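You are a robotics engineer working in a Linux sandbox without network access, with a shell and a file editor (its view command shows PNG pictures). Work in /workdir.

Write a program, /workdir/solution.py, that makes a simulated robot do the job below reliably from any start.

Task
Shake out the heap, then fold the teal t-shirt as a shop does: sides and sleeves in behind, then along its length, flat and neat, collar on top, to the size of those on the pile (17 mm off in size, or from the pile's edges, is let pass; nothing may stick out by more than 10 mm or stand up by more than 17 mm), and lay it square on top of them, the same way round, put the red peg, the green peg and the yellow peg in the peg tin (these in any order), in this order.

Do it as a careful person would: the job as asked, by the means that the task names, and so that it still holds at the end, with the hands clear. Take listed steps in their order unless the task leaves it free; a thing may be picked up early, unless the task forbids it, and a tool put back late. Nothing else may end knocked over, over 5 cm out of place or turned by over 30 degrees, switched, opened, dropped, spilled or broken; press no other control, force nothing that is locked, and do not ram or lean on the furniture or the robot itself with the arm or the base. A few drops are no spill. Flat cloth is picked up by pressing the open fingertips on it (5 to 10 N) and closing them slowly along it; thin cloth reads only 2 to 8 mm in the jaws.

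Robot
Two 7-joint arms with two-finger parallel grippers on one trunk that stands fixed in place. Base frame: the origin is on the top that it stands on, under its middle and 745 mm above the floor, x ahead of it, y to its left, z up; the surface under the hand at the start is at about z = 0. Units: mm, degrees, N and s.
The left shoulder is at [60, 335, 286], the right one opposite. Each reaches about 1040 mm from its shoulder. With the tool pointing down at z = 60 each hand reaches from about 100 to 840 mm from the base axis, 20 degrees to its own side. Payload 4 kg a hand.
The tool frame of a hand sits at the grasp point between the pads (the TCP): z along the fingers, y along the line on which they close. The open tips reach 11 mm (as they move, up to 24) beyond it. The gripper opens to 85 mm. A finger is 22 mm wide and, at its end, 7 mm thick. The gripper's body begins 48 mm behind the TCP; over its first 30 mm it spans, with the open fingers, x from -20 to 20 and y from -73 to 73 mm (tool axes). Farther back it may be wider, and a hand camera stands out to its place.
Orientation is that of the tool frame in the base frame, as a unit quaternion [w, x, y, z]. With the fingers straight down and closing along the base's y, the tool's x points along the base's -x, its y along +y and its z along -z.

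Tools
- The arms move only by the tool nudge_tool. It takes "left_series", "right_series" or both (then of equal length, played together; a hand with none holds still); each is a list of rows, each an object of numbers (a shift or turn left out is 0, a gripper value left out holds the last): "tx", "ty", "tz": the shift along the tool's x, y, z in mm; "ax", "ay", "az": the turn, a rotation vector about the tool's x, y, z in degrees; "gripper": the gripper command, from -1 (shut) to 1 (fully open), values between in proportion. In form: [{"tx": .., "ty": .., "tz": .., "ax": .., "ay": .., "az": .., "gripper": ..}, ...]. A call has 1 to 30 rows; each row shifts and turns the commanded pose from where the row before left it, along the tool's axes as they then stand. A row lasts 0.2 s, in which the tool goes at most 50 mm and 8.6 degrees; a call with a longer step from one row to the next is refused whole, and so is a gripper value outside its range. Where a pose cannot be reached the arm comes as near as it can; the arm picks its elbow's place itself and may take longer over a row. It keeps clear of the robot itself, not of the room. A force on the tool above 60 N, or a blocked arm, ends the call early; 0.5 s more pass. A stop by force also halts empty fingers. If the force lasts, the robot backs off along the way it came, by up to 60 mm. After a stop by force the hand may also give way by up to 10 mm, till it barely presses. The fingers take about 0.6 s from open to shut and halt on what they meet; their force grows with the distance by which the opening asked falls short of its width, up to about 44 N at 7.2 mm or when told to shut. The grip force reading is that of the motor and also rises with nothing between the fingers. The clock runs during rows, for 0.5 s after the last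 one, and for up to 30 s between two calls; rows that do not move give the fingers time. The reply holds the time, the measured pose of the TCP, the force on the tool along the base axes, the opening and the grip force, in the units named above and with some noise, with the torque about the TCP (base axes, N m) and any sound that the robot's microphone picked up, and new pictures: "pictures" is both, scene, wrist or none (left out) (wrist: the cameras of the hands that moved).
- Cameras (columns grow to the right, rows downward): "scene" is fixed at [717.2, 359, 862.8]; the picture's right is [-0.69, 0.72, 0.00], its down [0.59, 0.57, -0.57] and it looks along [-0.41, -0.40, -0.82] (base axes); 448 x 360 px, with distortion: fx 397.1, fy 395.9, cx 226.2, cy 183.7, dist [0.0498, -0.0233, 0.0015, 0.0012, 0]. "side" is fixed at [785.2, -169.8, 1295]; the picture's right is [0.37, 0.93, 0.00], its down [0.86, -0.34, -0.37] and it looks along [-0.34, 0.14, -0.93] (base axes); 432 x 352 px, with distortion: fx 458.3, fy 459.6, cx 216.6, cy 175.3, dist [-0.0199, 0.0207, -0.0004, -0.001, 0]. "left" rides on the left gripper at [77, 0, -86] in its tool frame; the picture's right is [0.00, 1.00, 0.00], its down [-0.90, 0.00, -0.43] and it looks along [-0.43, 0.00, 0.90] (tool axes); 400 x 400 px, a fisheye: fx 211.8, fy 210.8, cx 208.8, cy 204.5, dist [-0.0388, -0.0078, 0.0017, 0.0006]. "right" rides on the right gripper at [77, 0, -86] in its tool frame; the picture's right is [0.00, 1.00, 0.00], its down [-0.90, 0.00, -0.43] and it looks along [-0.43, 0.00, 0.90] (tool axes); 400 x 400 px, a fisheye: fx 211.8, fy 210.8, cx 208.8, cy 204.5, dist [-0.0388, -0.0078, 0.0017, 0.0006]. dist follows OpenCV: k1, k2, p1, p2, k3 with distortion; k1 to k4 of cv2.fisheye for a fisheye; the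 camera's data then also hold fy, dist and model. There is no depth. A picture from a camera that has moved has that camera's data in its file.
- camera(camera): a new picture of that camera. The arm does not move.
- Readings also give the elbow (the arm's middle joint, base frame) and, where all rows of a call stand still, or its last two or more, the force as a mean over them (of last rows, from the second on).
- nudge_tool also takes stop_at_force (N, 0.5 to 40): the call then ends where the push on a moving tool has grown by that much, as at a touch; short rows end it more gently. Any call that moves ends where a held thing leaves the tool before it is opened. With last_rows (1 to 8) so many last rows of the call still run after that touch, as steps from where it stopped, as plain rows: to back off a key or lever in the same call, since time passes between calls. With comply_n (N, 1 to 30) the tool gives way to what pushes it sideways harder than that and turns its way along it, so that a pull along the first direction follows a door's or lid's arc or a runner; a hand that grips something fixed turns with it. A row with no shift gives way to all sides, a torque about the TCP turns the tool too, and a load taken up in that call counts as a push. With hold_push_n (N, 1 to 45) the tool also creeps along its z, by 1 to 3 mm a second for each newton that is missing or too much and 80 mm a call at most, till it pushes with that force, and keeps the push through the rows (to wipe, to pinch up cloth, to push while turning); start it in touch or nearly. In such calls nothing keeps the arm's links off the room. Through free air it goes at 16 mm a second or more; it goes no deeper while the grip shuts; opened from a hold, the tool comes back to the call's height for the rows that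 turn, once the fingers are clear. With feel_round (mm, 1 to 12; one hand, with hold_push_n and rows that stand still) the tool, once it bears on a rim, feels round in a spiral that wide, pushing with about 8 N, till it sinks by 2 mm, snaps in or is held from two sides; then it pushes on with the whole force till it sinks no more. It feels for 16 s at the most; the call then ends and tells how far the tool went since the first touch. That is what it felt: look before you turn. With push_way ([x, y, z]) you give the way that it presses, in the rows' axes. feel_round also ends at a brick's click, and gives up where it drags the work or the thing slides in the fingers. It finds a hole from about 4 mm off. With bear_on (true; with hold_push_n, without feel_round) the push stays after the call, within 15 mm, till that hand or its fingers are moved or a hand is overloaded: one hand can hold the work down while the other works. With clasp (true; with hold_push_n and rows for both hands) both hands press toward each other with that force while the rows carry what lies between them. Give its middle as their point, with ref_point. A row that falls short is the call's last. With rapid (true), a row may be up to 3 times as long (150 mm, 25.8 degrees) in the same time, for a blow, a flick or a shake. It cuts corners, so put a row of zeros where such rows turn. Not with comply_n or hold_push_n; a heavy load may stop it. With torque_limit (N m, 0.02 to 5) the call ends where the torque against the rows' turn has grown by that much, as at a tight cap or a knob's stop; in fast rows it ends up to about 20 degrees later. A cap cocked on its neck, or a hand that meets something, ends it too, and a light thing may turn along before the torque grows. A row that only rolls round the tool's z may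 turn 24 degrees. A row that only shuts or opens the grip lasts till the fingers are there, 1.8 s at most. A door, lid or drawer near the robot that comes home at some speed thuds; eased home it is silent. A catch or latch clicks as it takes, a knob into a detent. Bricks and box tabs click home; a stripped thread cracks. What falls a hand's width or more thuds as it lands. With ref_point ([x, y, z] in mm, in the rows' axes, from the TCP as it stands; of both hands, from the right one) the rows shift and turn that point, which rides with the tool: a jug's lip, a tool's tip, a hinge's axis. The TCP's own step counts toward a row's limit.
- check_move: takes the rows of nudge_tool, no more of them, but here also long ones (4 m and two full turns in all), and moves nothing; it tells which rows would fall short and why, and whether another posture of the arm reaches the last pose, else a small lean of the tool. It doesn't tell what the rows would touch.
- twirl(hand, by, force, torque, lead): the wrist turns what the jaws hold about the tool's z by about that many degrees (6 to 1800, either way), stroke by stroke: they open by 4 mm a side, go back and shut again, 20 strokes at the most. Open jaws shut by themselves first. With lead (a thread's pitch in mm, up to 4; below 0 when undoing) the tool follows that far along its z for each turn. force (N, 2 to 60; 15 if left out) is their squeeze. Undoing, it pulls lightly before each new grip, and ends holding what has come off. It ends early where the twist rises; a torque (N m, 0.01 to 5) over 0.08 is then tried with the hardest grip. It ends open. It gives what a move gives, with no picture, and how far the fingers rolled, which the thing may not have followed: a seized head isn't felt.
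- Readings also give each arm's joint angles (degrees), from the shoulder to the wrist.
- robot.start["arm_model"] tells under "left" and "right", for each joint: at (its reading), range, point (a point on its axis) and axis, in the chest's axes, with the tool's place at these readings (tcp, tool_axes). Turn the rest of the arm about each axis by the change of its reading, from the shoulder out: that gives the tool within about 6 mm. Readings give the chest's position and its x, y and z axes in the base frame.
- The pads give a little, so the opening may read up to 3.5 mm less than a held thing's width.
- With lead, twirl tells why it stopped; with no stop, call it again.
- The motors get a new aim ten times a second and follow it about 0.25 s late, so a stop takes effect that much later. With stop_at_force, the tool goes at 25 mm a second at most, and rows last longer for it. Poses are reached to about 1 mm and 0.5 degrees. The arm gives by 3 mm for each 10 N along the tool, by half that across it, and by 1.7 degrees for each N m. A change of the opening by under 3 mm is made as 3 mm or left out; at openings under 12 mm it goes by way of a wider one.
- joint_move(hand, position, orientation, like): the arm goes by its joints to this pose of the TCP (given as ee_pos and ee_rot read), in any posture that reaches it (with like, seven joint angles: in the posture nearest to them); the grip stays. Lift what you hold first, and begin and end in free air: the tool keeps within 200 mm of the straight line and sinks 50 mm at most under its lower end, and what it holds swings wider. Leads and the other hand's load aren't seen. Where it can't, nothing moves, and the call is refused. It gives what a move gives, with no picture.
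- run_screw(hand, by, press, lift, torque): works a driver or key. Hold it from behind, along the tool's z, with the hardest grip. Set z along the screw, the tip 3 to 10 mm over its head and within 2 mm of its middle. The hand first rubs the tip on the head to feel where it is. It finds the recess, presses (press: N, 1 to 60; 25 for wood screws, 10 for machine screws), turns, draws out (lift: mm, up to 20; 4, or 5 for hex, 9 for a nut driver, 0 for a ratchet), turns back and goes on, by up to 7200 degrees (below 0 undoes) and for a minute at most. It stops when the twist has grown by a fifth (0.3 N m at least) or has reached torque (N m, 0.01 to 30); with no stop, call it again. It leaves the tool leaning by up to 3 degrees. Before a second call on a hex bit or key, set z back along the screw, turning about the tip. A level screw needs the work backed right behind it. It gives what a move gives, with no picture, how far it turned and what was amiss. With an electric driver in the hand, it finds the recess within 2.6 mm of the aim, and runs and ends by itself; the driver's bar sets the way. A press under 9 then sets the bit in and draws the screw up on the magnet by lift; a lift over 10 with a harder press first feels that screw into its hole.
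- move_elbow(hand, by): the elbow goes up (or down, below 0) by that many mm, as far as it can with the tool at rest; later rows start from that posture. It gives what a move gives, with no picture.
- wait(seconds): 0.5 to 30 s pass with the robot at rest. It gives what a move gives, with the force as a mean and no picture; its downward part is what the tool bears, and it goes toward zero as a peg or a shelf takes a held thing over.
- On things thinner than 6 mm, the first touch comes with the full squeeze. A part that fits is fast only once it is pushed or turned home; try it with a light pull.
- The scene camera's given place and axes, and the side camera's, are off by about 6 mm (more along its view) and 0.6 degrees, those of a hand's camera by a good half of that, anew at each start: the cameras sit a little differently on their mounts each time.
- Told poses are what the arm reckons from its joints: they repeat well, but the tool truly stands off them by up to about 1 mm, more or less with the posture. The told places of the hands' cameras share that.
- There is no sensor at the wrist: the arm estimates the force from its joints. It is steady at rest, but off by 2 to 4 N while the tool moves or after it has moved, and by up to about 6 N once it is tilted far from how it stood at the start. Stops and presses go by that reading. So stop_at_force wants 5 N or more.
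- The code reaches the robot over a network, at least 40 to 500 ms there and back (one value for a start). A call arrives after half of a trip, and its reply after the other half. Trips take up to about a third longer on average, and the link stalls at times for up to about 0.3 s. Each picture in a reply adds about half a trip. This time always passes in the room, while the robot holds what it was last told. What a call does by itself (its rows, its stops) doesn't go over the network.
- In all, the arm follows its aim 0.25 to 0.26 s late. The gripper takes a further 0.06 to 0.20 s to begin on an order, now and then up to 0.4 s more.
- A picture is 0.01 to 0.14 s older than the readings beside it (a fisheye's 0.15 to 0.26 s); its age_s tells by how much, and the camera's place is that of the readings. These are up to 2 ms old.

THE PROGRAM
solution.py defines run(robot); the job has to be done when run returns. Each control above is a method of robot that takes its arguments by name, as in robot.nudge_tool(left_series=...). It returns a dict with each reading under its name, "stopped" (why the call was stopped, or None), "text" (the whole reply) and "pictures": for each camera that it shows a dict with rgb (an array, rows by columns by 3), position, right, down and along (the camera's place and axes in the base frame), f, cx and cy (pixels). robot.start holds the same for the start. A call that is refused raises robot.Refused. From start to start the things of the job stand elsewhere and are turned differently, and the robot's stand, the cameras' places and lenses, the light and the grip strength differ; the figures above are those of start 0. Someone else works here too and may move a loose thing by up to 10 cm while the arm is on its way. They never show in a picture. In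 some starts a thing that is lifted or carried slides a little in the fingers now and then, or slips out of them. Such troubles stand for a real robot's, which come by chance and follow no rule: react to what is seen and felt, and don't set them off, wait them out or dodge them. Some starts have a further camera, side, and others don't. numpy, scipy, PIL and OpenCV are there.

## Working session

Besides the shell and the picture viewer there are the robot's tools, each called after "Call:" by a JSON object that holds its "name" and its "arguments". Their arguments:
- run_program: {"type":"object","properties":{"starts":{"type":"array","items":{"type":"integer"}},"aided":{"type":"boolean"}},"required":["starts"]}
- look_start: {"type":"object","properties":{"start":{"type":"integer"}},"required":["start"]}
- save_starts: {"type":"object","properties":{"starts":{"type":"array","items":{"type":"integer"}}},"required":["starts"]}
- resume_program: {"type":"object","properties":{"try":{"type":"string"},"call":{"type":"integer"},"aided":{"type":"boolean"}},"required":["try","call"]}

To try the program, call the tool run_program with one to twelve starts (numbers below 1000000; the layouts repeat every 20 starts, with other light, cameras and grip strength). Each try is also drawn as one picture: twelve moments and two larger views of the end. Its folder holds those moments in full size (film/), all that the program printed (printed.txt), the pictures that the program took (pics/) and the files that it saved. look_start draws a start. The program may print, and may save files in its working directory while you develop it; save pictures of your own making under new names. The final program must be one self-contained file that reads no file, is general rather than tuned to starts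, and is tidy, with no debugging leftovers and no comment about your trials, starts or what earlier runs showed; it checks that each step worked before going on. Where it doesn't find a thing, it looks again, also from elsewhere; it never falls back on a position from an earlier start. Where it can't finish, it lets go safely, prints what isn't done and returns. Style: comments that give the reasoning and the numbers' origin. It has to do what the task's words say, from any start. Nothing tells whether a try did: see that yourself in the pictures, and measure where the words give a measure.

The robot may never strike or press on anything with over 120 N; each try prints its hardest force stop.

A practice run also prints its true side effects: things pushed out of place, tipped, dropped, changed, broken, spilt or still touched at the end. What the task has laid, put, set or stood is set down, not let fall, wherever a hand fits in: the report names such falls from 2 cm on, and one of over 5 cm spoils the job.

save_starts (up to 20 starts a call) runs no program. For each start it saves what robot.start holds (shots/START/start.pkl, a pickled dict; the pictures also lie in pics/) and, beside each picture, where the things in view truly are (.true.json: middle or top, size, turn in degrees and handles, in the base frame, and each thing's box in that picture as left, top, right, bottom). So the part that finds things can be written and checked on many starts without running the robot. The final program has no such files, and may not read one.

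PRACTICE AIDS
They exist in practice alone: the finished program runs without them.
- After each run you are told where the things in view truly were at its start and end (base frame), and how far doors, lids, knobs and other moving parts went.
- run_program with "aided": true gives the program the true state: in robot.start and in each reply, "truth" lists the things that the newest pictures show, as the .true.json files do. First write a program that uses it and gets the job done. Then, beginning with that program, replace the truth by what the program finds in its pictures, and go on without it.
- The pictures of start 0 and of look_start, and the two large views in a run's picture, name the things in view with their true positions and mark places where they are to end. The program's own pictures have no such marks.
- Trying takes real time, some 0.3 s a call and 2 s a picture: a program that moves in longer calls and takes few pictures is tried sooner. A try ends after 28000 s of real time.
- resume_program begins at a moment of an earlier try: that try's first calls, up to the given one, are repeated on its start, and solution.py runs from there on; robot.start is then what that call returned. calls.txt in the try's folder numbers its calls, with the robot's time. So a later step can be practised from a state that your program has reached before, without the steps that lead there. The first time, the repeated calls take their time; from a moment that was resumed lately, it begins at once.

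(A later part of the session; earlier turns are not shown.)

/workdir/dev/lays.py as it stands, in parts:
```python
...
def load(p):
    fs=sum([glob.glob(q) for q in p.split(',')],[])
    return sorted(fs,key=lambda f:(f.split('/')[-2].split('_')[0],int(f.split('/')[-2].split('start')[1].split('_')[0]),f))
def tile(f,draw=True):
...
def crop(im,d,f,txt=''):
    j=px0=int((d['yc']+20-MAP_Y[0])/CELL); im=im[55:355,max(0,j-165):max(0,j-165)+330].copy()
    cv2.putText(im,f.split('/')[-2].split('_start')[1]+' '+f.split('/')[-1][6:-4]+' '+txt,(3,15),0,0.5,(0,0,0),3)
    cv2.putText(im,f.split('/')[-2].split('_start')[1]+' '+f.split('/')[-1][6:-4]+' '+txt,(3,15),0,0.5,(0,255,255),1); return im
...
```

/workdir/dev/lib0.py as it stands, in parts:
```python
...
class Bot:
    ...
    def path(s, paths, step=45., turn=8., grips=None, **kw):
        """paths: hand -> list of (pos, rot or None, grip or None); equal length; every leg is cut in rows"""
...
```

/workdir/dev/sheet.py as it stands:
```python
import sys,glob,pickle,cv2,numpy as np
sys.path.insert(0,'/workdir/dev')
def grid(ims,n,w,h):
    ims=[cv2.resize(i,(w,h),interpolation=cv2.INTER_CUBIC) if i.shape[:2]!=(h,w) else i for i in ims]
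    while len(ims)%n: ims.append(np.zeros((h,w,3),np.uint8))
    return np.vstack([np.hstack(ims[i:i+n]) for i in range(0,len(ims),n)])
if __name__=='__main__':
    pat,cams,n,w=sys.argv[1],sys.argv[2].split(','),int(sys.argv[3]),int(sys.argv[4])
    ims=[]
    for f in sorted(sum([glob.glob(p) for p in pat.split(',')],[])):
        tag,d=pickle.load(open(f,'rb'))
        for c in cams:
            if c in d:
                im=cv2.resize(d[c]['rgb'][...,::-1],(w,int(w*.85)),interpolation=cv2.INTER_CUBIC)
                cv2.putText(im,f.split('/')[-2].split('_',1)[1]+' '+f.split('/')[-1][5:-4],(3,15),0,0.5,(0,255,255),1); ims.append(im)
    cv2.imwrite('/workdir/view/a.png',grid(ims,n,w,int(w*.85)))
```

Call:
{"name": "run_program", "arguments": {"starts": [0,1,2,3,4,5,6,7,8,9,12,14], "aided": true}}

```text
start 0: the program ran to its end; ended at 217 s after 60 calls; force stops 0; side effects: none; picture: runs/005_start0/film.png
truly, at the start (base frame, mm): teal t-shirt middle [410.0, 243.0, 35.0], its own corners (two of the hem, then the upper outer ends) [[417.0, 287.0, 1.0], [437.0, 237.0, 2.0], [420.0, 127.0, 1.0], [352.0, 282.0, 1.0]], the middle of its top edge [409.0, 213.0, 56.0], 18% lying open; red peg middle [557.0, -136.0, 16.0], turned 173.0 degrees; peg tin top [576.0, -224.0, 13.0], turned -176.0 degrees; green peg middle [584.0, -85.0, 16.0], turned 5.0 degrees; yellow peg middle [585.0, -21.0, 16.0], turned 154.0 degrees; folded pink t-shirt middle [295.0, -103.0, 40.0], turned 72.0 degrees; folded yellow t-shirt middle [289.0, -94.0, 19.0], turned 70.0 degrees; peg board middle [570.0, -139.0, 5.0], turned 94.0 degrees; peg tin middle [576.0, -224.0, 27.0], turned -176.0 degrees; linen board middle [290.0, -98.0, 5.0], turned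 71.0 degrees
truly, at the end (base frame, mm): teal t-shirt middle [432.0, 277.0, 7.0], its own corners (two of the hem, then the upper outer ends) [[219.0, 206.0, 38.0], [225.0, 377.0, 13.0], [532.0, 481.0, 13.0], [518.0, 207.0, 16.0]], the middle of its top edge [626.0, 252.0, 2.0], 69% lying open; red peg middle [557.0, -136.0, 16.0], turned 173.0 degrees; peg tin top [576.0, -224.0, 13.0], turned -176.0 degrees; green peg middle [584.0, -85.0, 16.0], turned 5.0 degrees; yellow peg middle [585.0, -21.0, 16.0], turned 154.0 degrees; washing tray middle [233.0, 597.0, 30.0], turned 167.0 degrees
real 2674 lf.check_grip()
    ~~~~~~~~~~~~~~~^^
  File "solution.py", line 803, in check_grip
    raise Trouble('the %s hand has too little cloth' % hand)
<run_path>.Trouble: the left hand has too little cloth

start 1: the program ran to its end; ended at 357 s after 97 calls; force stops 0; side effects: none; picture: runs/005_start1/film.png
truly, at the start (base frame, mm): teal t-shirt middle [463.0, -11.0, 32.0], its own corners (two of the hem, then the upper outer ends) [[384.0, -16.0, 1.0], [456.0, -7.0, 1.0], [512.0, -109.0, 1.0], [408.0, 66.0, 1.0]], the middle of its top edge [547.0, -33.0, 5.0], 21% lying open; red peg middle [609.0, -391.0, 16.0], turned -169.0 degrees; peg tin top [615.0, -482.0, 13.0], turned -173.0 degrees; green peg middle [599.0, -338.0, 16.0], turned -176.0 degrees; yellow peg middle [622.0, -252.0, 16.0], turned -85.0 degrees; peg tin middle [615.0, -482.0, 27.0], turned -173.0 degrees; peg board middle [606.0, -398.0, 5.0], turned 97.0 degrees; folded pink t-shirt middle [351.0, -299.0, 40.0], turned 83.0 degrees; folded yellow t-shirt middle [342.0, -283.0, 19.0], turned 80.0 degrees; linen board middle [345.0, -295.0, 5.0], turned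 82.0 degrees
truly, at the end (base frame, mm): teal t-shirt middle [488.0, 52.0, 6.0], its own corners (two of the hem, then the upper outer ends) [[318.0, -142.0, 22.0], [256.0, 135.0, 11.0], [536.0, 271.0, 1.0], [636.0, -116.0, 16.0]], the middle of its top edge [683.0, 95.0, 2.0], 88% lying open; red peg middle [609.0, -391.0, 16.0], turned -169.0 degrees; peg tin top [615.0, -482.0, 13.0], turned -173.0 degrees; green peg middle [599.0, -338.0, 16.0], turned -176.0 degrees; yellow peg middle [622.0, -252.0, 16.0], turned -85.0 degrees; folded pink t-shirt middle [351.0, -299.0, 40.0], turned 83.0 degrees; washing tray middle [299.0, 328.0, 30.0], turned -168.0 degrees; folded yellow t-shirt middle [342.0, -283.0, 19.0], turned 80.0 degrees; linen board middle [345.0, -295.0, 5.0], turned 82.0 degrees
real 3709 ion.py", line 1158, in main
    frame = J.open_shirt()
  File "solution.py", line 743, in open_shirt
    raise Trouble('the shirt would not lie open')
<run_path>.Trouble: the shirt would not lie open

start 2: the program ran to its end; ended at 290 s after 91 calls; force stops 0; side effects: none; picture: runs/005_start2/film.png
truly, at the start (base frame, mm): teal t-shirt middle [457.0, -29.0, 32.0], its own corners (two of the hem, then the upper outer ends) [[536.0, -25.0, 1.0], [464.0, -34.0, 1.0], [408.0, 69.0, 1.0], [512.0, -106.0, 1.0]], the middle of its top edge [373.0, -7.0, 5.0], 21% lying open; red peg middle [611.0, -417.0, 16.0], turned 167.0 degrees; peg tin top [602.0, -492.0, 13.0], turned 174.0 degrees; green peg middle [610.0, -367.0, 16.0], turned 12.0 degrees; yellow peg middle [619.0, -293.0, 16.0], turned -6.0 degrees; folded pink t-shirt middle [338.0, -288.0, 40.0], turned 106.0 degrees; peg tin middle [602.0, -492.0, 27.0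], turned 174.0 degrees; folded yellow t-shirt middle [325.0, -289.0, 19.0], turned 104.0 degrees; linen board middle [331.0, -287.0, 5.0], turned 105.0 degrees; peg board middle [611.0, -407.0, 5.0], turned 84.0 degrees
truly, at the end (base frame, mm): teal t-shirt middle [440.0, 103.0, 7.0], its own corners (two of the hem, then the upper outer ends) [[472.0, 103.0, 8.0], [639.0, 147.0, 15.0], [596.0, -66.0, 21.0], [225.0, 126.0, 17.0]], the middle of its top edge [352.0, -34.0, 7.0], 66% lying open; red peg middle [611.0, -417.0, 16.0], turned 167.0 degrees; peg tin top [602.0, -492.0, 13.0], turned 174.0 degrees; green peg middle [610.0, -367.0, 16.0], turned 12.0 degrees; yellow peg middle [619.0, -293.0, 16.0], turned -6.0 degrees; folded pink t-shirt middle [338.0, -288.0, 40.0], turned 106.0 degrees; folded yellow t-shirt middle [325.0, -289.0, 19.0], turned 104.0 degrees; washing tray middle [360.0, 347.0, 30.0], turned 180.0 degrees; linen board middle [331.0, -287.0, 5.0], turned 105.0 degrees
real 3237 ion.py", line 1158, in main
    frame = J.open_shirt()
  File "solution.py", line 743, in open_shirt
    raise Trouble('the shirt would not lie open')
<run_path>.Trouble: the shirt would not lie open

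start 3: the program ran to its end; ended at 306 s after 101 calls; force stops 0; side effects: none; picture: runs/005_start3/film.png
truly, at the start (base frame, mm): teal t-shirt middle [463.0, -11.0, 32.0], its own corners (two of the hem, then the upper outer ends) [[384.0, -16.0, 1.0], [456.0, -7.0, 1.0], [512.0, -109.0, 1.0], [408.0, 66.0, 1.0]], the middle of its top edge [547.0, -33.0, 5.0], 21% lying open; red peg middle [609.0, -374.0, 16.0], turned -176.0 degrees; peg tin top [633.0, -460.0, 13.0], turned -170.0 degrees; green peg middle [628.0, -321.0, 16.0], turned -2.0 degrees; yellow peg middle [601.0, -266.0, 16.0], turned 0.0 degrees; folded pink t-shirt middle [375.0, -356.0, 40.0], turned 95.0 degrees; folded yellow t-shirt middle [361.0, -352.0, 19.0], turned 92.0 degrees; linen board middle [368.0, -353.0, 5.0], turned 94.0 degrees; peg board middle [605.0, -380.0, 5.0], turned 90.0 degrees; peg tin middle [633.0, -460.0, 27.0], turned -170.0 degrees
truly, at the end (base frame, mm): teal t-shirt middle [390.0, -363.0, 65.0], its own corners (two of the hem, then the upper outer ends) [[277.0, -372.0, 61.0], [250.0, -322.0, 65.0], [340.0, -333.0, 72.0], [423.0, -430.0, 62.0]], the middle of its top edge [312.0, -395.0, 83.0], 28% lying open; red peg middle [609.0, -374.0, 16.0], turned -176.0 degrees; peg tin top [633.0, -460.0, 13.0], turned -170.0 degrees; green peg middle [628.0, -321.0, 16.0], turned -2.0 degrees; yellow peg middle [601.0, -266.0, 16.0], turned 0.0 degrees; folded pink t-shirt middle [375.0, -356.0, 40.0], turned 95.0 degrees; folded yellow t-shirt middle [361.0, -352.0, 19.0], turned 92.0 degrees; linen board middle [368.0, -353.0, 5.0], turned 94.0 degrees; peg tin middle [633.0, -460.0, 27.0], turned -170.0 degrees;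 peg board middle [605.0, -380.0, 5.0], turned 90.0 degrees
real 3350

start 4: the program ran to its end; ended at 222 s after 66 calls; force stops 0; side effects: none; picture: runs/005_start4/film.png
truly, at the start (base frame, mm): teal t-shirt middle [457.0, 21.0, 32.0], its own corners (two of the hem, then the upper outer ends) [[536.0, 25.0, 1.0], [464.0, 16.0, 1.0], [408.0, 119.0, 1.0], [512.0, -56.0, 1.0]], the middle of its top edge [373.0, 43.0, 5.0], 21% lying open; red peg middle [562.0, -381.0, 16.0], turned -15.0 degrees; peg tin top [578.0, -473.0, 13.0], turned 178.0 degrees; green peg middle [583.0, -329.0, 16.0], turned 175.0 degrees; yellow peg middle [581.0, -274.0, 16.0], turned -2.0 degrees; folded pink t-shirt middle [331.0, -308.0, 40.0], turned 73.0 degrees; peg tin middle [578.0, -473.0, 27.0], turned 178.0 degrees; peg board middle [581.0, -389.0, 5.0], turned 88.0 degrees; folded yellow t-shirt middle [324.0, -298.0, 19.0], turned 71.0 degrees; linen board middle [325.0, -303.0, 5.0], turned 72.0 degrees
truly, at the end (base frame, mm): teal t-shirt middle [337.0, -311.0, 67.0], its own corners (two of the hem, then the upper outer ends) [[254.0, -333.0, 55.0], [279.0, -248.0, 68.0], [329.0, -260.0, 66.0], [318.0, -328.0, 57.0]], the middle of its top edge [247.0, -289.0, 55.0], 24% lying open; red peg middle [562.0, -381.0, 16.0], turned -15.0 degrees; peg tin top [578.0, -473.0, 13.0], turned 178.0 degrees; green peg middle [583.0, -329.0, 16.0], turned 175.0 degrees; yellow peg middle [581.0, -274.0, 16.0], turned -2.0 degrees; folded pink t-shirt middle [331.0, -308.0, 40.0], turned 73.0 degrees; folded yellow t-shirt middle [324.0, -298.0, 19.0], turned 71.0 degrees; linen board middle [325.0, -303.0, 5.0], turned 72.0 degrees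; peg tin middle [578.0, -473.0, 27.0], turned 178.0 degrees; peg board middle [581.0, -389.0, 5.0], turned 88.0 degrees
real 2750

start 5: the program ran to its end; ended at 262 s after 91 calls; force stops 0; side effects: none; picture: runs/005_start5/film.png
truly, at the start (base frame, mm): teal t-shirt middle [460.0, -33.0, 35.0], its own corners (two of the hem, then the upper outer ends) [[453.0, -77.0, 1.0], [433.0, -27.0, 2.0], [451.0, 82.0, 1.0], [518.0, -73.0, 1.0]], the middle of its top edge [461.0, -4.0, 56.0], 18% lying open; red peg middle [624.0, -390.0, 16.0], turned 179.0 degrees; peg tin top [613.0, -480.0, 13.0], turned 175.0 degrees; green peg middle [625.0, -336.0, 16.0], turned 172.0 degrees; yellow peg middle [625.0, -282.0, 16.0], turned -5.0 degrees; folded pink t-shirt middle [358.0, -421.0, 40.0], turned 107.0 degrees; folded yellow t-shirt middle [345.0, -421.0, 19.0], turned 104.0 degrees; linen board middle [350.0, -419.0, 5.0], turned 106.0 degrees; peg tin middle [613.0, -480.0, 27.0], turned 175.0 degrees; peg board middle [620.0, -396.0, 5.0], turned 85.0 degrees
truly, at the end (base frame, mm): teal t-shirt middle [417.0, -38.0, 6.0], its own corners (two of the hem, then the upper outer ends) [[679.0, -140.0, 9.0], [579.0, 118.0, 2.0], [256.0, 116.0, 1.0], [395.0, -22.0, 15.0]], the middle of its top edge [225.0, -135.0, 7.0], 75% lying open; red peg middle [624.0, -390.0, 16.0], turned 179.0 degrees; peg tin top [613.0, -480.0, 13.0], turned 175.0 degrees; green peg middle [625.0, -336.0, 16.0], turned 172.0 degrees; yellow peg middle [625.0, -282.0, 16.0], turned -5.0 degrees; washing tray middle [290.0, 339.0, 30.0], turned -175.0 degrees
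truly, parts that move: pink box left front ear turns from 90 (shut) to 0 (open) degrees: -0 at the start, -0 to -0 on the way, -0 at the end
real 2840 ion.py", line 1158, in main
    frame = J.open_shirt()
  File "solution.py", line 743, in open_shirt
    raise Trouble('the shirt would not lie open')
<run_path>.Trouble: the shirt would not lie open

start 6: the program ran to its end; ended at 256 s after 76 calls; force stops 0; side effects: none; picture: runs/005_start6/film.png
truly, at the start (base frame, mm): teal t-shirt middle [460.0, -7.0, 35.0], its own corners (two of the hem, then the upper outer ends) [[467.0, 37.0, 1.0], [487.0, -13.0, 2.0], [469.0, -123.0, 1.0], [402.0, 33.0, 1.0]], the middle of its top edge [459.0, -36.0, 56.0], 18% lying open; red peg middle [612.0, -413.0, 16.0], turned -178.0 degrees; peg tin top [605.0, -504.0, 13.0], turned 178.0 degrees; green peg middle [610.0, -359.0, 16.0], turned 175.0 degrees; yellow peg middle [639.0, -301.0, 16.0], turned 134.0 degrees; peg tin middle [605.0, -504.0, 27.0], turned 178.0 degrees; peg board middle [608.0, -419.0, 5.0], turned 88.0 degrees; folded pink t-shirt middle [359.0, -281.0, 40.0], turned 95.0 degrees; folded yellow t-shirt middle [346.0, -276.0, 19.0], turned 92.0 degrees; linen board middle [352.0, -278.0, 5.0], turned 94.0 degrees
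truly, at the end (base frame, mm): teal t-shirt middle [367.0, -283.0, 65.0], its own corners (two of the hem, then the upper outer ends) [[252.0, -336.0, 88.0], [244.0, -223.0, 74.0], [317.0, -272.0, 57.0], [394.0, -345.0, 60.0]], the middle of its top edge [298.0, -304.0, 77.0], 27% lying open; red peg middle [612.0, -413.0, 16.0], turned -178.0 degrees; peg tin top [605.0, -504.0, 13.0], turned 178.0 degrees; green peg middle [610.0, -359.0, 16.0], turned 175.0 degrees; yellow peg middle [639.0, -301.0, 16.0], turned 134.0 degrees; folded pink t-shirt middle [359.0, -281.0, 40.0], turned 95.0 degrees; folded yellow t-shirt middle [346.0, -276.0, 19.0], turned 92.0 degrees; linen board middle [352.0, -278.0, 5.0], turned 94.0 degrees; peg tin middle [605.0, -504.0, 27.0], turned 178.0 degrees; peg board middle [608.0, -419.0, 5.0], turned 88.0 degrees
real 3044

start 7: the program ran to its end; ended at 272 s after 81 calls; force stops 0; side effects: none; picture: runs/005_start7/film.png
truly, at the start (base frame, mm): teal t-shirt middle [460.0, 193.0, 35.0], its own corners (two of the hem, then the upper outer ends) [[467.0, 237.0, 1.0], [487.0, 187.0, 2.0], [469.0, 77.0, 1.0], [402.0, 233.0, 1.0]], the middle of its top edge [459.0, 163.0, 56.0], 18% lying open; red peg middle [663.0, -146.0, 7.0], turned -93.0 degrees; peg tin top [588.0, -266.0, 13.0], turned -175.0 degrees; green peg middle [576.0, -122.0, 16.0], turned -178.0 degrees; yellow peg middle [593.0, -4.0, 7.0], turned 7.0 degrees; folded pink t-shirt middle [342.0, -104.0, 40.0], turned 94.0 degrees; folded yellow t-shirt middle [329.0, -99.0, 19.0], turned 91.0 degrees; linen board middle [335.0, -101.0, 5.0], turned 93.0 degrees; peg board middle [581.0, -181.0, 5.0], turned 95.0 degrees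; peg tin middle [588.0, -266.0, 27.0], turned -175.0 degrees
truly, at the end (base frame, mm): teal t-shirt middle [425.0, 284.0, 11.0], its own corners (two of the hem, then the upper outer ends) [[607.0, 127.0, 12.0], [321.0, 74.0, 18.0], [256.0, 392.0, 5.0], [569.0, 348.0, 1.0]], the middle of its top edge [420.0, 347.0, 3.0], 67% lying open; red peg middle [663.0, -146.0, 7.0], turned -93.0 degrees; peg tin top [588.0, -266.0, 13.0], turned -175.0 degrees; green peg middle [576.0, -122.0, 16.0], turned -178.0 degrees; yellow peg middle [593.0, -4.0, 7.0], turned 7.0 degrees; folded pink t-shirt middle [342.0, -104.0, 40.0], turned 94.0 degrees; folded yellow t-shirt middle [329.0, -99.0, 19.0], turned 91.0 degrees; washing tray middle [271.0, 548.0, 30.0], turned -179.0 degrees; linen board middle [335.0, -101.0, 5.0], turned 93.0 degrees
truly, parts that move: pink box left side turns from 90 (shut) to 0 (open) degrees: 0 at the start, 0 to 0 on the way, 0 at the end; pink box left front ear turns from 90 (shut) to 0 (open) degrees: -0 at the start, -0 to -0 on the way, -0 at the end; pink box wall top turns from 90 (shut) to 0 (open) degrees: -0 at the start, -0 to -0 on the way, -0 at the end
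real 3134 ion.py", line 1158, in main
    frame = J.open_shirt()
  File "solution.py", line 743, in open_shirt
    raise Trouble('the shirt would not lie open')
<run_path>.Trouble: the shirt would not lie open

start 8: the program ran to its end; ended at 311 s after 98 calls; force stops 0; side effects: none; picture: runs/005_start8/film.png
truly, at the start (base frame, mm): teal t-shirt middle [413.0, -61.0, 32.0], its own corners (two of the hem, then the upper outer ends) [[334.0, -65.0, 1.0], [406.0, -56.0, 1.0], [462.0, -159.0, 1.0], [358.0, 16.0, 1.0]], the middle of its top edge [497.0, -83.0, 5.0], 21% lying open; red peg middle [552.0, -447.0, 16.0], turned -176.0 degrees; peg tin top [547.0, -538.0, 13.0], turned 180.0 degrees; green peg middle [548.0, -393.0, 16.0], turned 177.0 degrees; yellow peg middle [525.0, -317.0, 16.0], turned -53.0 degrees; peg tin middle [547.0, -538.0, 27.0], turned 180.0 degrees; peg board middle [547.0, -453.0, 5.0], turned 90.0 degrees; folded pink t-shirt middle [328.0, -352.0, 40.0], turned 89.0 degrees; folded yellow t-shirt middle [318.0, -342.0, 19.0], turned 86.0 degrees; linen board middle [321.0, -349.0, 5.0], turned 87.0 degrees
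truly, at the end (base frame, mm): teal t-shirt middle [411.0, -48.0, 6.0], its own corners (two of the hem, then the upper outer ends) [[260.0, -207.0, 2.0], [283.0, 71.0, 6.0], [479.0, 112.0, 7.0], [495.0, -192.0, 1.0]], the middle of its top edge [576.0, -31.0, 2.0], 80% lying open; red peg middle [552.0, -447.0, 16.0], turned -176.0 degrees; peg tin top [547.0, -538.0, 13.0], turned 180.0 degrees; green peg middle [548.0, -393.0, 16.0], turned 177.0 degrees; yellow peg middle [525.0, -317.0, 16.0], turned -53.0 degrees; folded pink t-shirt middle [328.0, -352.0, 40.0], turned 89.0 degrees; folded yellow t-shirt middle [318.0, -342.0, 19.0], turned 86.0 degrees; linen board middle [321.0, -349.0, 5.0], turned 87.0 degrees; washing tray middle [284.0, 256.0, 30.0], turned 175.0 degrees
real 3470 ion.py", line 1158, in main
    frame = J.open_shirt()
  File "solution.py", line 743, in open_shirt
    raise Trouble('the shirt would not lie open')
<run_path>.Trouble: the shirt would not lie open

start 9: the program ran to its end; ended at 293 s after 91 calls; force stops 0; side effects: none; picture: runs/005_start9/film.png
truly, at the start (base frame, mm): teal t-shirt middle [410.0, -83.0, 35.0], its own corners (two of the hem, then the upper outer ends) [[403.0, -127.0, 1.0], [383.0, -77.0, 2.0], [401.0, 32.0, 1.0], [468.0, -123.0, 1.0]], the middle of its top edge [411.0, -54.0, 56.0], 18% lying open; red peg middle [569.0, -462.0, 16.0], turned -172.0 degrees; peg tin top [572.0, -553.0, 13.0], turned -176.0 degrees; green peg middle [561.0, -408.0, 16.0], turned -179.0 degrees; yellow peg middle [568.0, -290.0, 7.0], turned -23.0 degrees; folded pink t-shirt middle [297.0, -429.0, 40.0], turned 88.0 degrees; folded yellow t-shirt middle [287.0, -419.0, 19.0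], turned 85.0 degrees; peg board middle [566.0, -468.0, 5.0], turned 94.0 degrees; peg tin middle [572.0, -553.0, 27.0], turned -176.0 degrees; linen board middle [290.0, -426.0, 5.0], turned 86.0 degrees
truly, at the end (base frame, mm): teal t-shirt middle [398.0, -80.0, 6.0], its own corners (two of the hem, then the upper outer ends) [[368.0, -75.0, 2.0], [154.0, -127.0, 6.0], [315.0, 144.0, 8.0], [629.0, -163.0, 10.0]], the middle of its top edge [533.0, 29.0, 2.0], 73% lying open; red peg middle [569.0, -462.0, 16.0], turned -172.0 degrees; peg tin top [572.0, -553.0, 13.0], turned -176.0 degrees; green peg middle [561.0, -408.0, 16.0], turned -179.0 degrees; yellow peg middle [568.0, -290.0, 7.0], turned -23.0 degrees; folded pink t-shirt middle [297.0, -429.0, 40.0], turned 88.0 degrees; folded yellow t-shirt middle [287.0, -419.0, 19.0], turned 85.0 degrees; linen board middle [290.0, -426.0, 5.0], turned 86.0 degrees; peg board middle [566.0, -468.0, 5.0], turned 94.0 degrees; peg tin middle [572.0, -553.0, 27.0], turned -176.0 degrees
real 3447 ion.py", line 1158, in main
    frame = J.open_shirt()
  File "solution.py", line 743, in open_shirt
    raise Trouble('the shirt would not lie open')
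<run_path>.Trouble: the shirt would not lie open

start 12: the program ran to its end; ended at 294 s after 80 calls; force stops 0; side effects: none; picture: runs/005_start12/film.png
truly, at the start (base frame, mm): teal t-shirt middle [460.0, -57.0, 35.0], its own corners (two of the hem, then the upper outer ends) [[467.0, -13.0, 1.0], [487.0, -63.0, 2.0], [469.0, -173.0, 1.0], [402.0, -17.0, 1.0]], the middle of its top edge [459.0, -87.0, 56.0], 18% lying open; red peg middle [611.0, -421.0, 16.0], turned -172.0 degrees; peg tin top [614.0, -512.0, 13.0], turned -176.0 degrees; green peg middle [622.0, -371.0, 16.0], turned -158.0 degrees; yellow peg middle [596.0, -313.0, 16.0], turned 4.0 degrees; folded pink t-shirt middle [335.0, -477.0, 40.0], turned 119.0 degrees; folded yellow t-shirt middle [323.0, -472.0, 19.0], turned 117.0 degrees; linen board middle [328.0, -477.0, 5.0], turned 118.0 degrees; peg tin middle [614.0, -512.0, 27.0], turned -176.0 degrees; peg board middle [608.0, -427.0, 5.0], turned 94.0 degrees
truly, at the end (base frame, mm): teal t-shirt middle [495.0, -75.0, 6.0], its own corners (two of the hem, then the upper outer ends) [[285.0, -236.0, 22.0], [263.0, 75.0, 2.0], [627.0, 82.0, 13.0], [584.0, -261.0, 15.0]], the middle of its top edge [695.0, -64.0, 2.0], 90% lying open; red peg middle [611.0, -421.0, 16.0], turned -172.0 degrees; peg tin top [614.0, -512.0, 13.0], turned -176.0 degrees; green peg middle [622.0, -371.0, 16.0], turned -158.0 degrees; yellow peg middle [596.0, -313.0, 16.0], turned 4.0 degrees; washing tray middle [319.0, 277.0, 30.0], turned -169.0 degrees
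real 3537 ion.py", line 1158, in main
    frame = J.open_shirt()
  File "solution.py", line 743, in open_shirt
    raise Trouble('the shirt would not lie open')
<run_path>.Trouble: the shirt would not lie open

start 14: the program ran to its end; ended at 247 s after 85 calls; force stops 1, the hardest at 63 N; side effects: child tee is still touched; picture: runs/005_start14/film.png
truly, at the start (base frame, mm): teal t-shirt middle [457.0, -29.0, 32.0], its own corners (two of the hem, then the upper outer ends) [[536.0, -25.0, 1.0], [464.0, -34.0, 1.0], [408.0, 69.0, 1.0], [512.0, -106.0, 1.0]], the middle of its top edge [373.0, -7.0, 5.0], 21% lying open; red peg middle [557.0, -355.0, 16.0], turned 135.0 degrees; peg tin top [603.0, -470.0, 13.0], turned -179.0 degrees; green peg middle [665.0, -287.0, 16.0], turned -92.0 degrees; yellow peg middle [596.0, -271.0, 16.0], turned 1.0 degrees; folded pink t-shirt middle [360.0, -378.0, 40.0], turned 87.0 degrees; peg tin middle [603.0, -470.0, 27.0], turned -179.0 degrees; folded yellow t-shirt middle [350.0, -367.0, 19.0], turned 85.0 degrees; linen board middle [353.0, -374.0, 5.0], turned 86.0 degrees; peg board middle [601.0, -385.0, 5.0], turned 91.0 degrees
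truly, at the end (base frame, mm): teal t-shirt middle [541.0, -10.0, 14.0], its own corners (two of the hem, then the upper outer ends) [[628.0, -21.0, 13.0], [618.0, 25.0, 26.0], [562.0, 73.0, 12.0], [582.0, -29.0, 5.0]], the middle of its top edge [650.0, -3.0, 2.0], 24% lying open; red peg middle [557.0, -355.0, 16.0], turned 135.0 degrees; peg tin top [603.0, -470.0, 13.0], turned -179.0 degrees; green peg middle [665.0, -287.0, 16.0], turned -92.0 degrees; yellow peg middle [596.0, -271.0, 16.0], turned 1.0 degrees; washing tray middle [349.0, 309.0, 30.0], turned -169.0 degrees; folded yellow t-shirt middle [350.0, -367.0, 19.0], turned 85.0 degrees; folded pink t-shirt middle [360.0, -378.0, 40.0], turned 87.0 degrees; peg board middle [601.0, -385.0, 5.0], turned 91.0 degrees; linen board middle [353.0, -374.0, 5.0], turned 86.0 degrees; peg tin middle [603.0, -470.0, 27.0], turned -179.0 degrees
real 2747 a move stopped: stopped in row 3 (left hand): the force on the tool passed its limit at 63 N (the readings are from after the stop) (hand on the other arm); the commanded pose is now the measured one
```

```bash
cd /workdir && cat > dev/rows.py <<'E'
"""one row of top views a start: rows.py run starts width [tags]"""
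import sys
sys.path[:0]=['/workdir/dev']
from lays import *
run,starts,w=sys.argv[1],sys.argv[2].split(','),int(sys.argv[3]); tags=sys.argv[4].split(',') if len(sys.argv)>4 else None
rows=[]
for s in starts:
    ims=[]
    for f in load(f'/workdir/runs/{run}_start{s}/snap*.pkl'):
        tag=f.split('_')[-1][:-4]
        if tag in('start','pile','oblique') or (tags and tag not in tags): continue
        d,sh,im,px=tile(f); ims.append(crop(im,d,f,str(d['truth'].get('teal t-shirt',{}).get('lies_open',''))))
    rows.append(ims)
n=min(max(map(len,rows)),1900//w); out=[]
for r in rows: out+=r+[np.zeros((300,330,3),np.uint8)]*(-len(r)%n)
cv2.imwrite('/workdir/view/a.png',grid(out,n,w,int(w*300/330)))
E
python3 dev/rows.py 005 1,2,5,7,8,9,12 210
```

```text
(no output)
```

View /workdir/view/a.png

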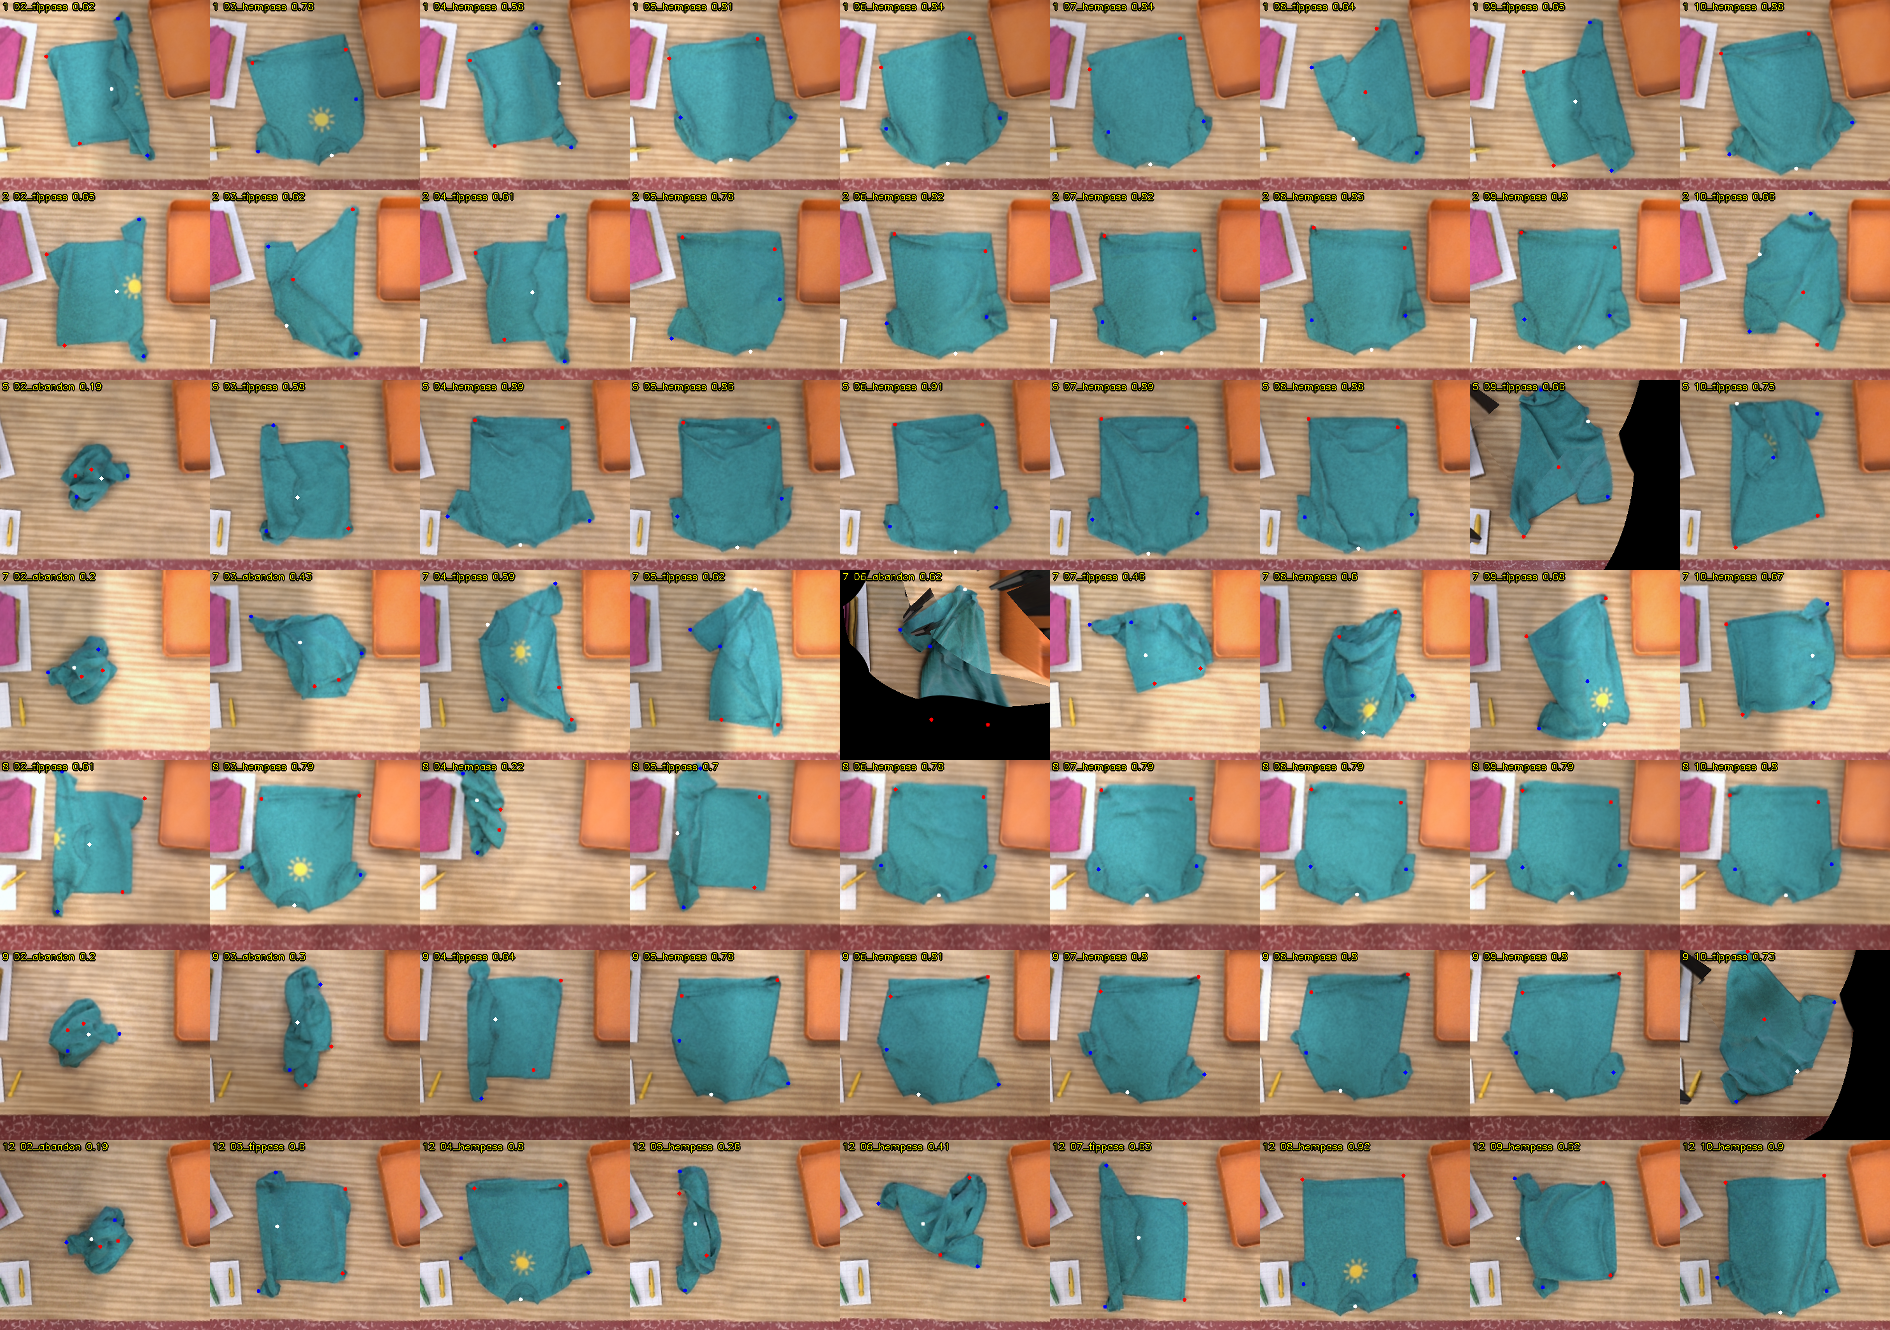

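```bash
cd /workdir && python3 dev/rows.py 005 0,3,4,6,14 235; cat > dev/lg.sh <<'E'
#!/bin/bash
# lg.sh run start [from to]
sed -n "${3:-1},${4:-9999}p" /workdir/runs/$1_start$2/log.txt | sed -E 's/^ +//; s/ [0-9]+\/([0-9]+)\.[0-9]/ \1/; s/ \|$//; s/\(the readings are from after the stop\)//; s/; the commanded pose is now the measured one//g' | cut -c1-${W:-250}
E
chmod +x dev/lg.sh; grep -hE 'STOP|\|.+' runs/005_start*/log.txt | sed -E 's/.* e[0-9]+ (STOP|\|)/\1/' | cut -c1-170 | sed -E 's/[0-9]+/N/g' | sort | uniq -c | sort -rn | head -20
```

```text
      8 |left hand out of reach, approached as far as the arm can: row N (row N: the arm would meet the other arm; short by N.N mm and N.N degrees)
      4 |right hand out of reach, approached as far as the arm can: row N (row N: the arm would meet the other arm; short by N.N mm and N.N degrees)
      3 |left hand out of reach, approached as far as the arm can: row N (row N: joint N at its end (N is at the shoulder); short by N.N mm and N.N degrees) |right hand out of r
      2 |left hand out of reach, approached as far as the arm can: row N (row N: joint N at its end (N is at the shoulder); short by N.N mm and N.N degrees)
      2 STOP stopped in row N (right hand): the held thing left the tool; the commanded pose is now the measured one |stopped in row N (right hand): the held thing left the tool;
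      1 |right hand out of reach, approached as far as the arm can: row N (row N: joint N at its end (N is at the shoulder); short by N.N mm and N.N degrees)
      1 STOP stopped in row N (left hand): the held thing left the tool; the commanded pose is now the measured one |stopped in row N (left hand): the held thing left the tool; t
      1 STOP stopped in row N (left hand): the held thing left the tool; the commanded pose is now the measured one |stopped in row N (left hand): the held thing left the tool;
      1 STOP stopped in row N (left hand): the force on the tool passed its limit at N N (the readings are from after the stop) (hand on the other arm); the commanded pose is no
```

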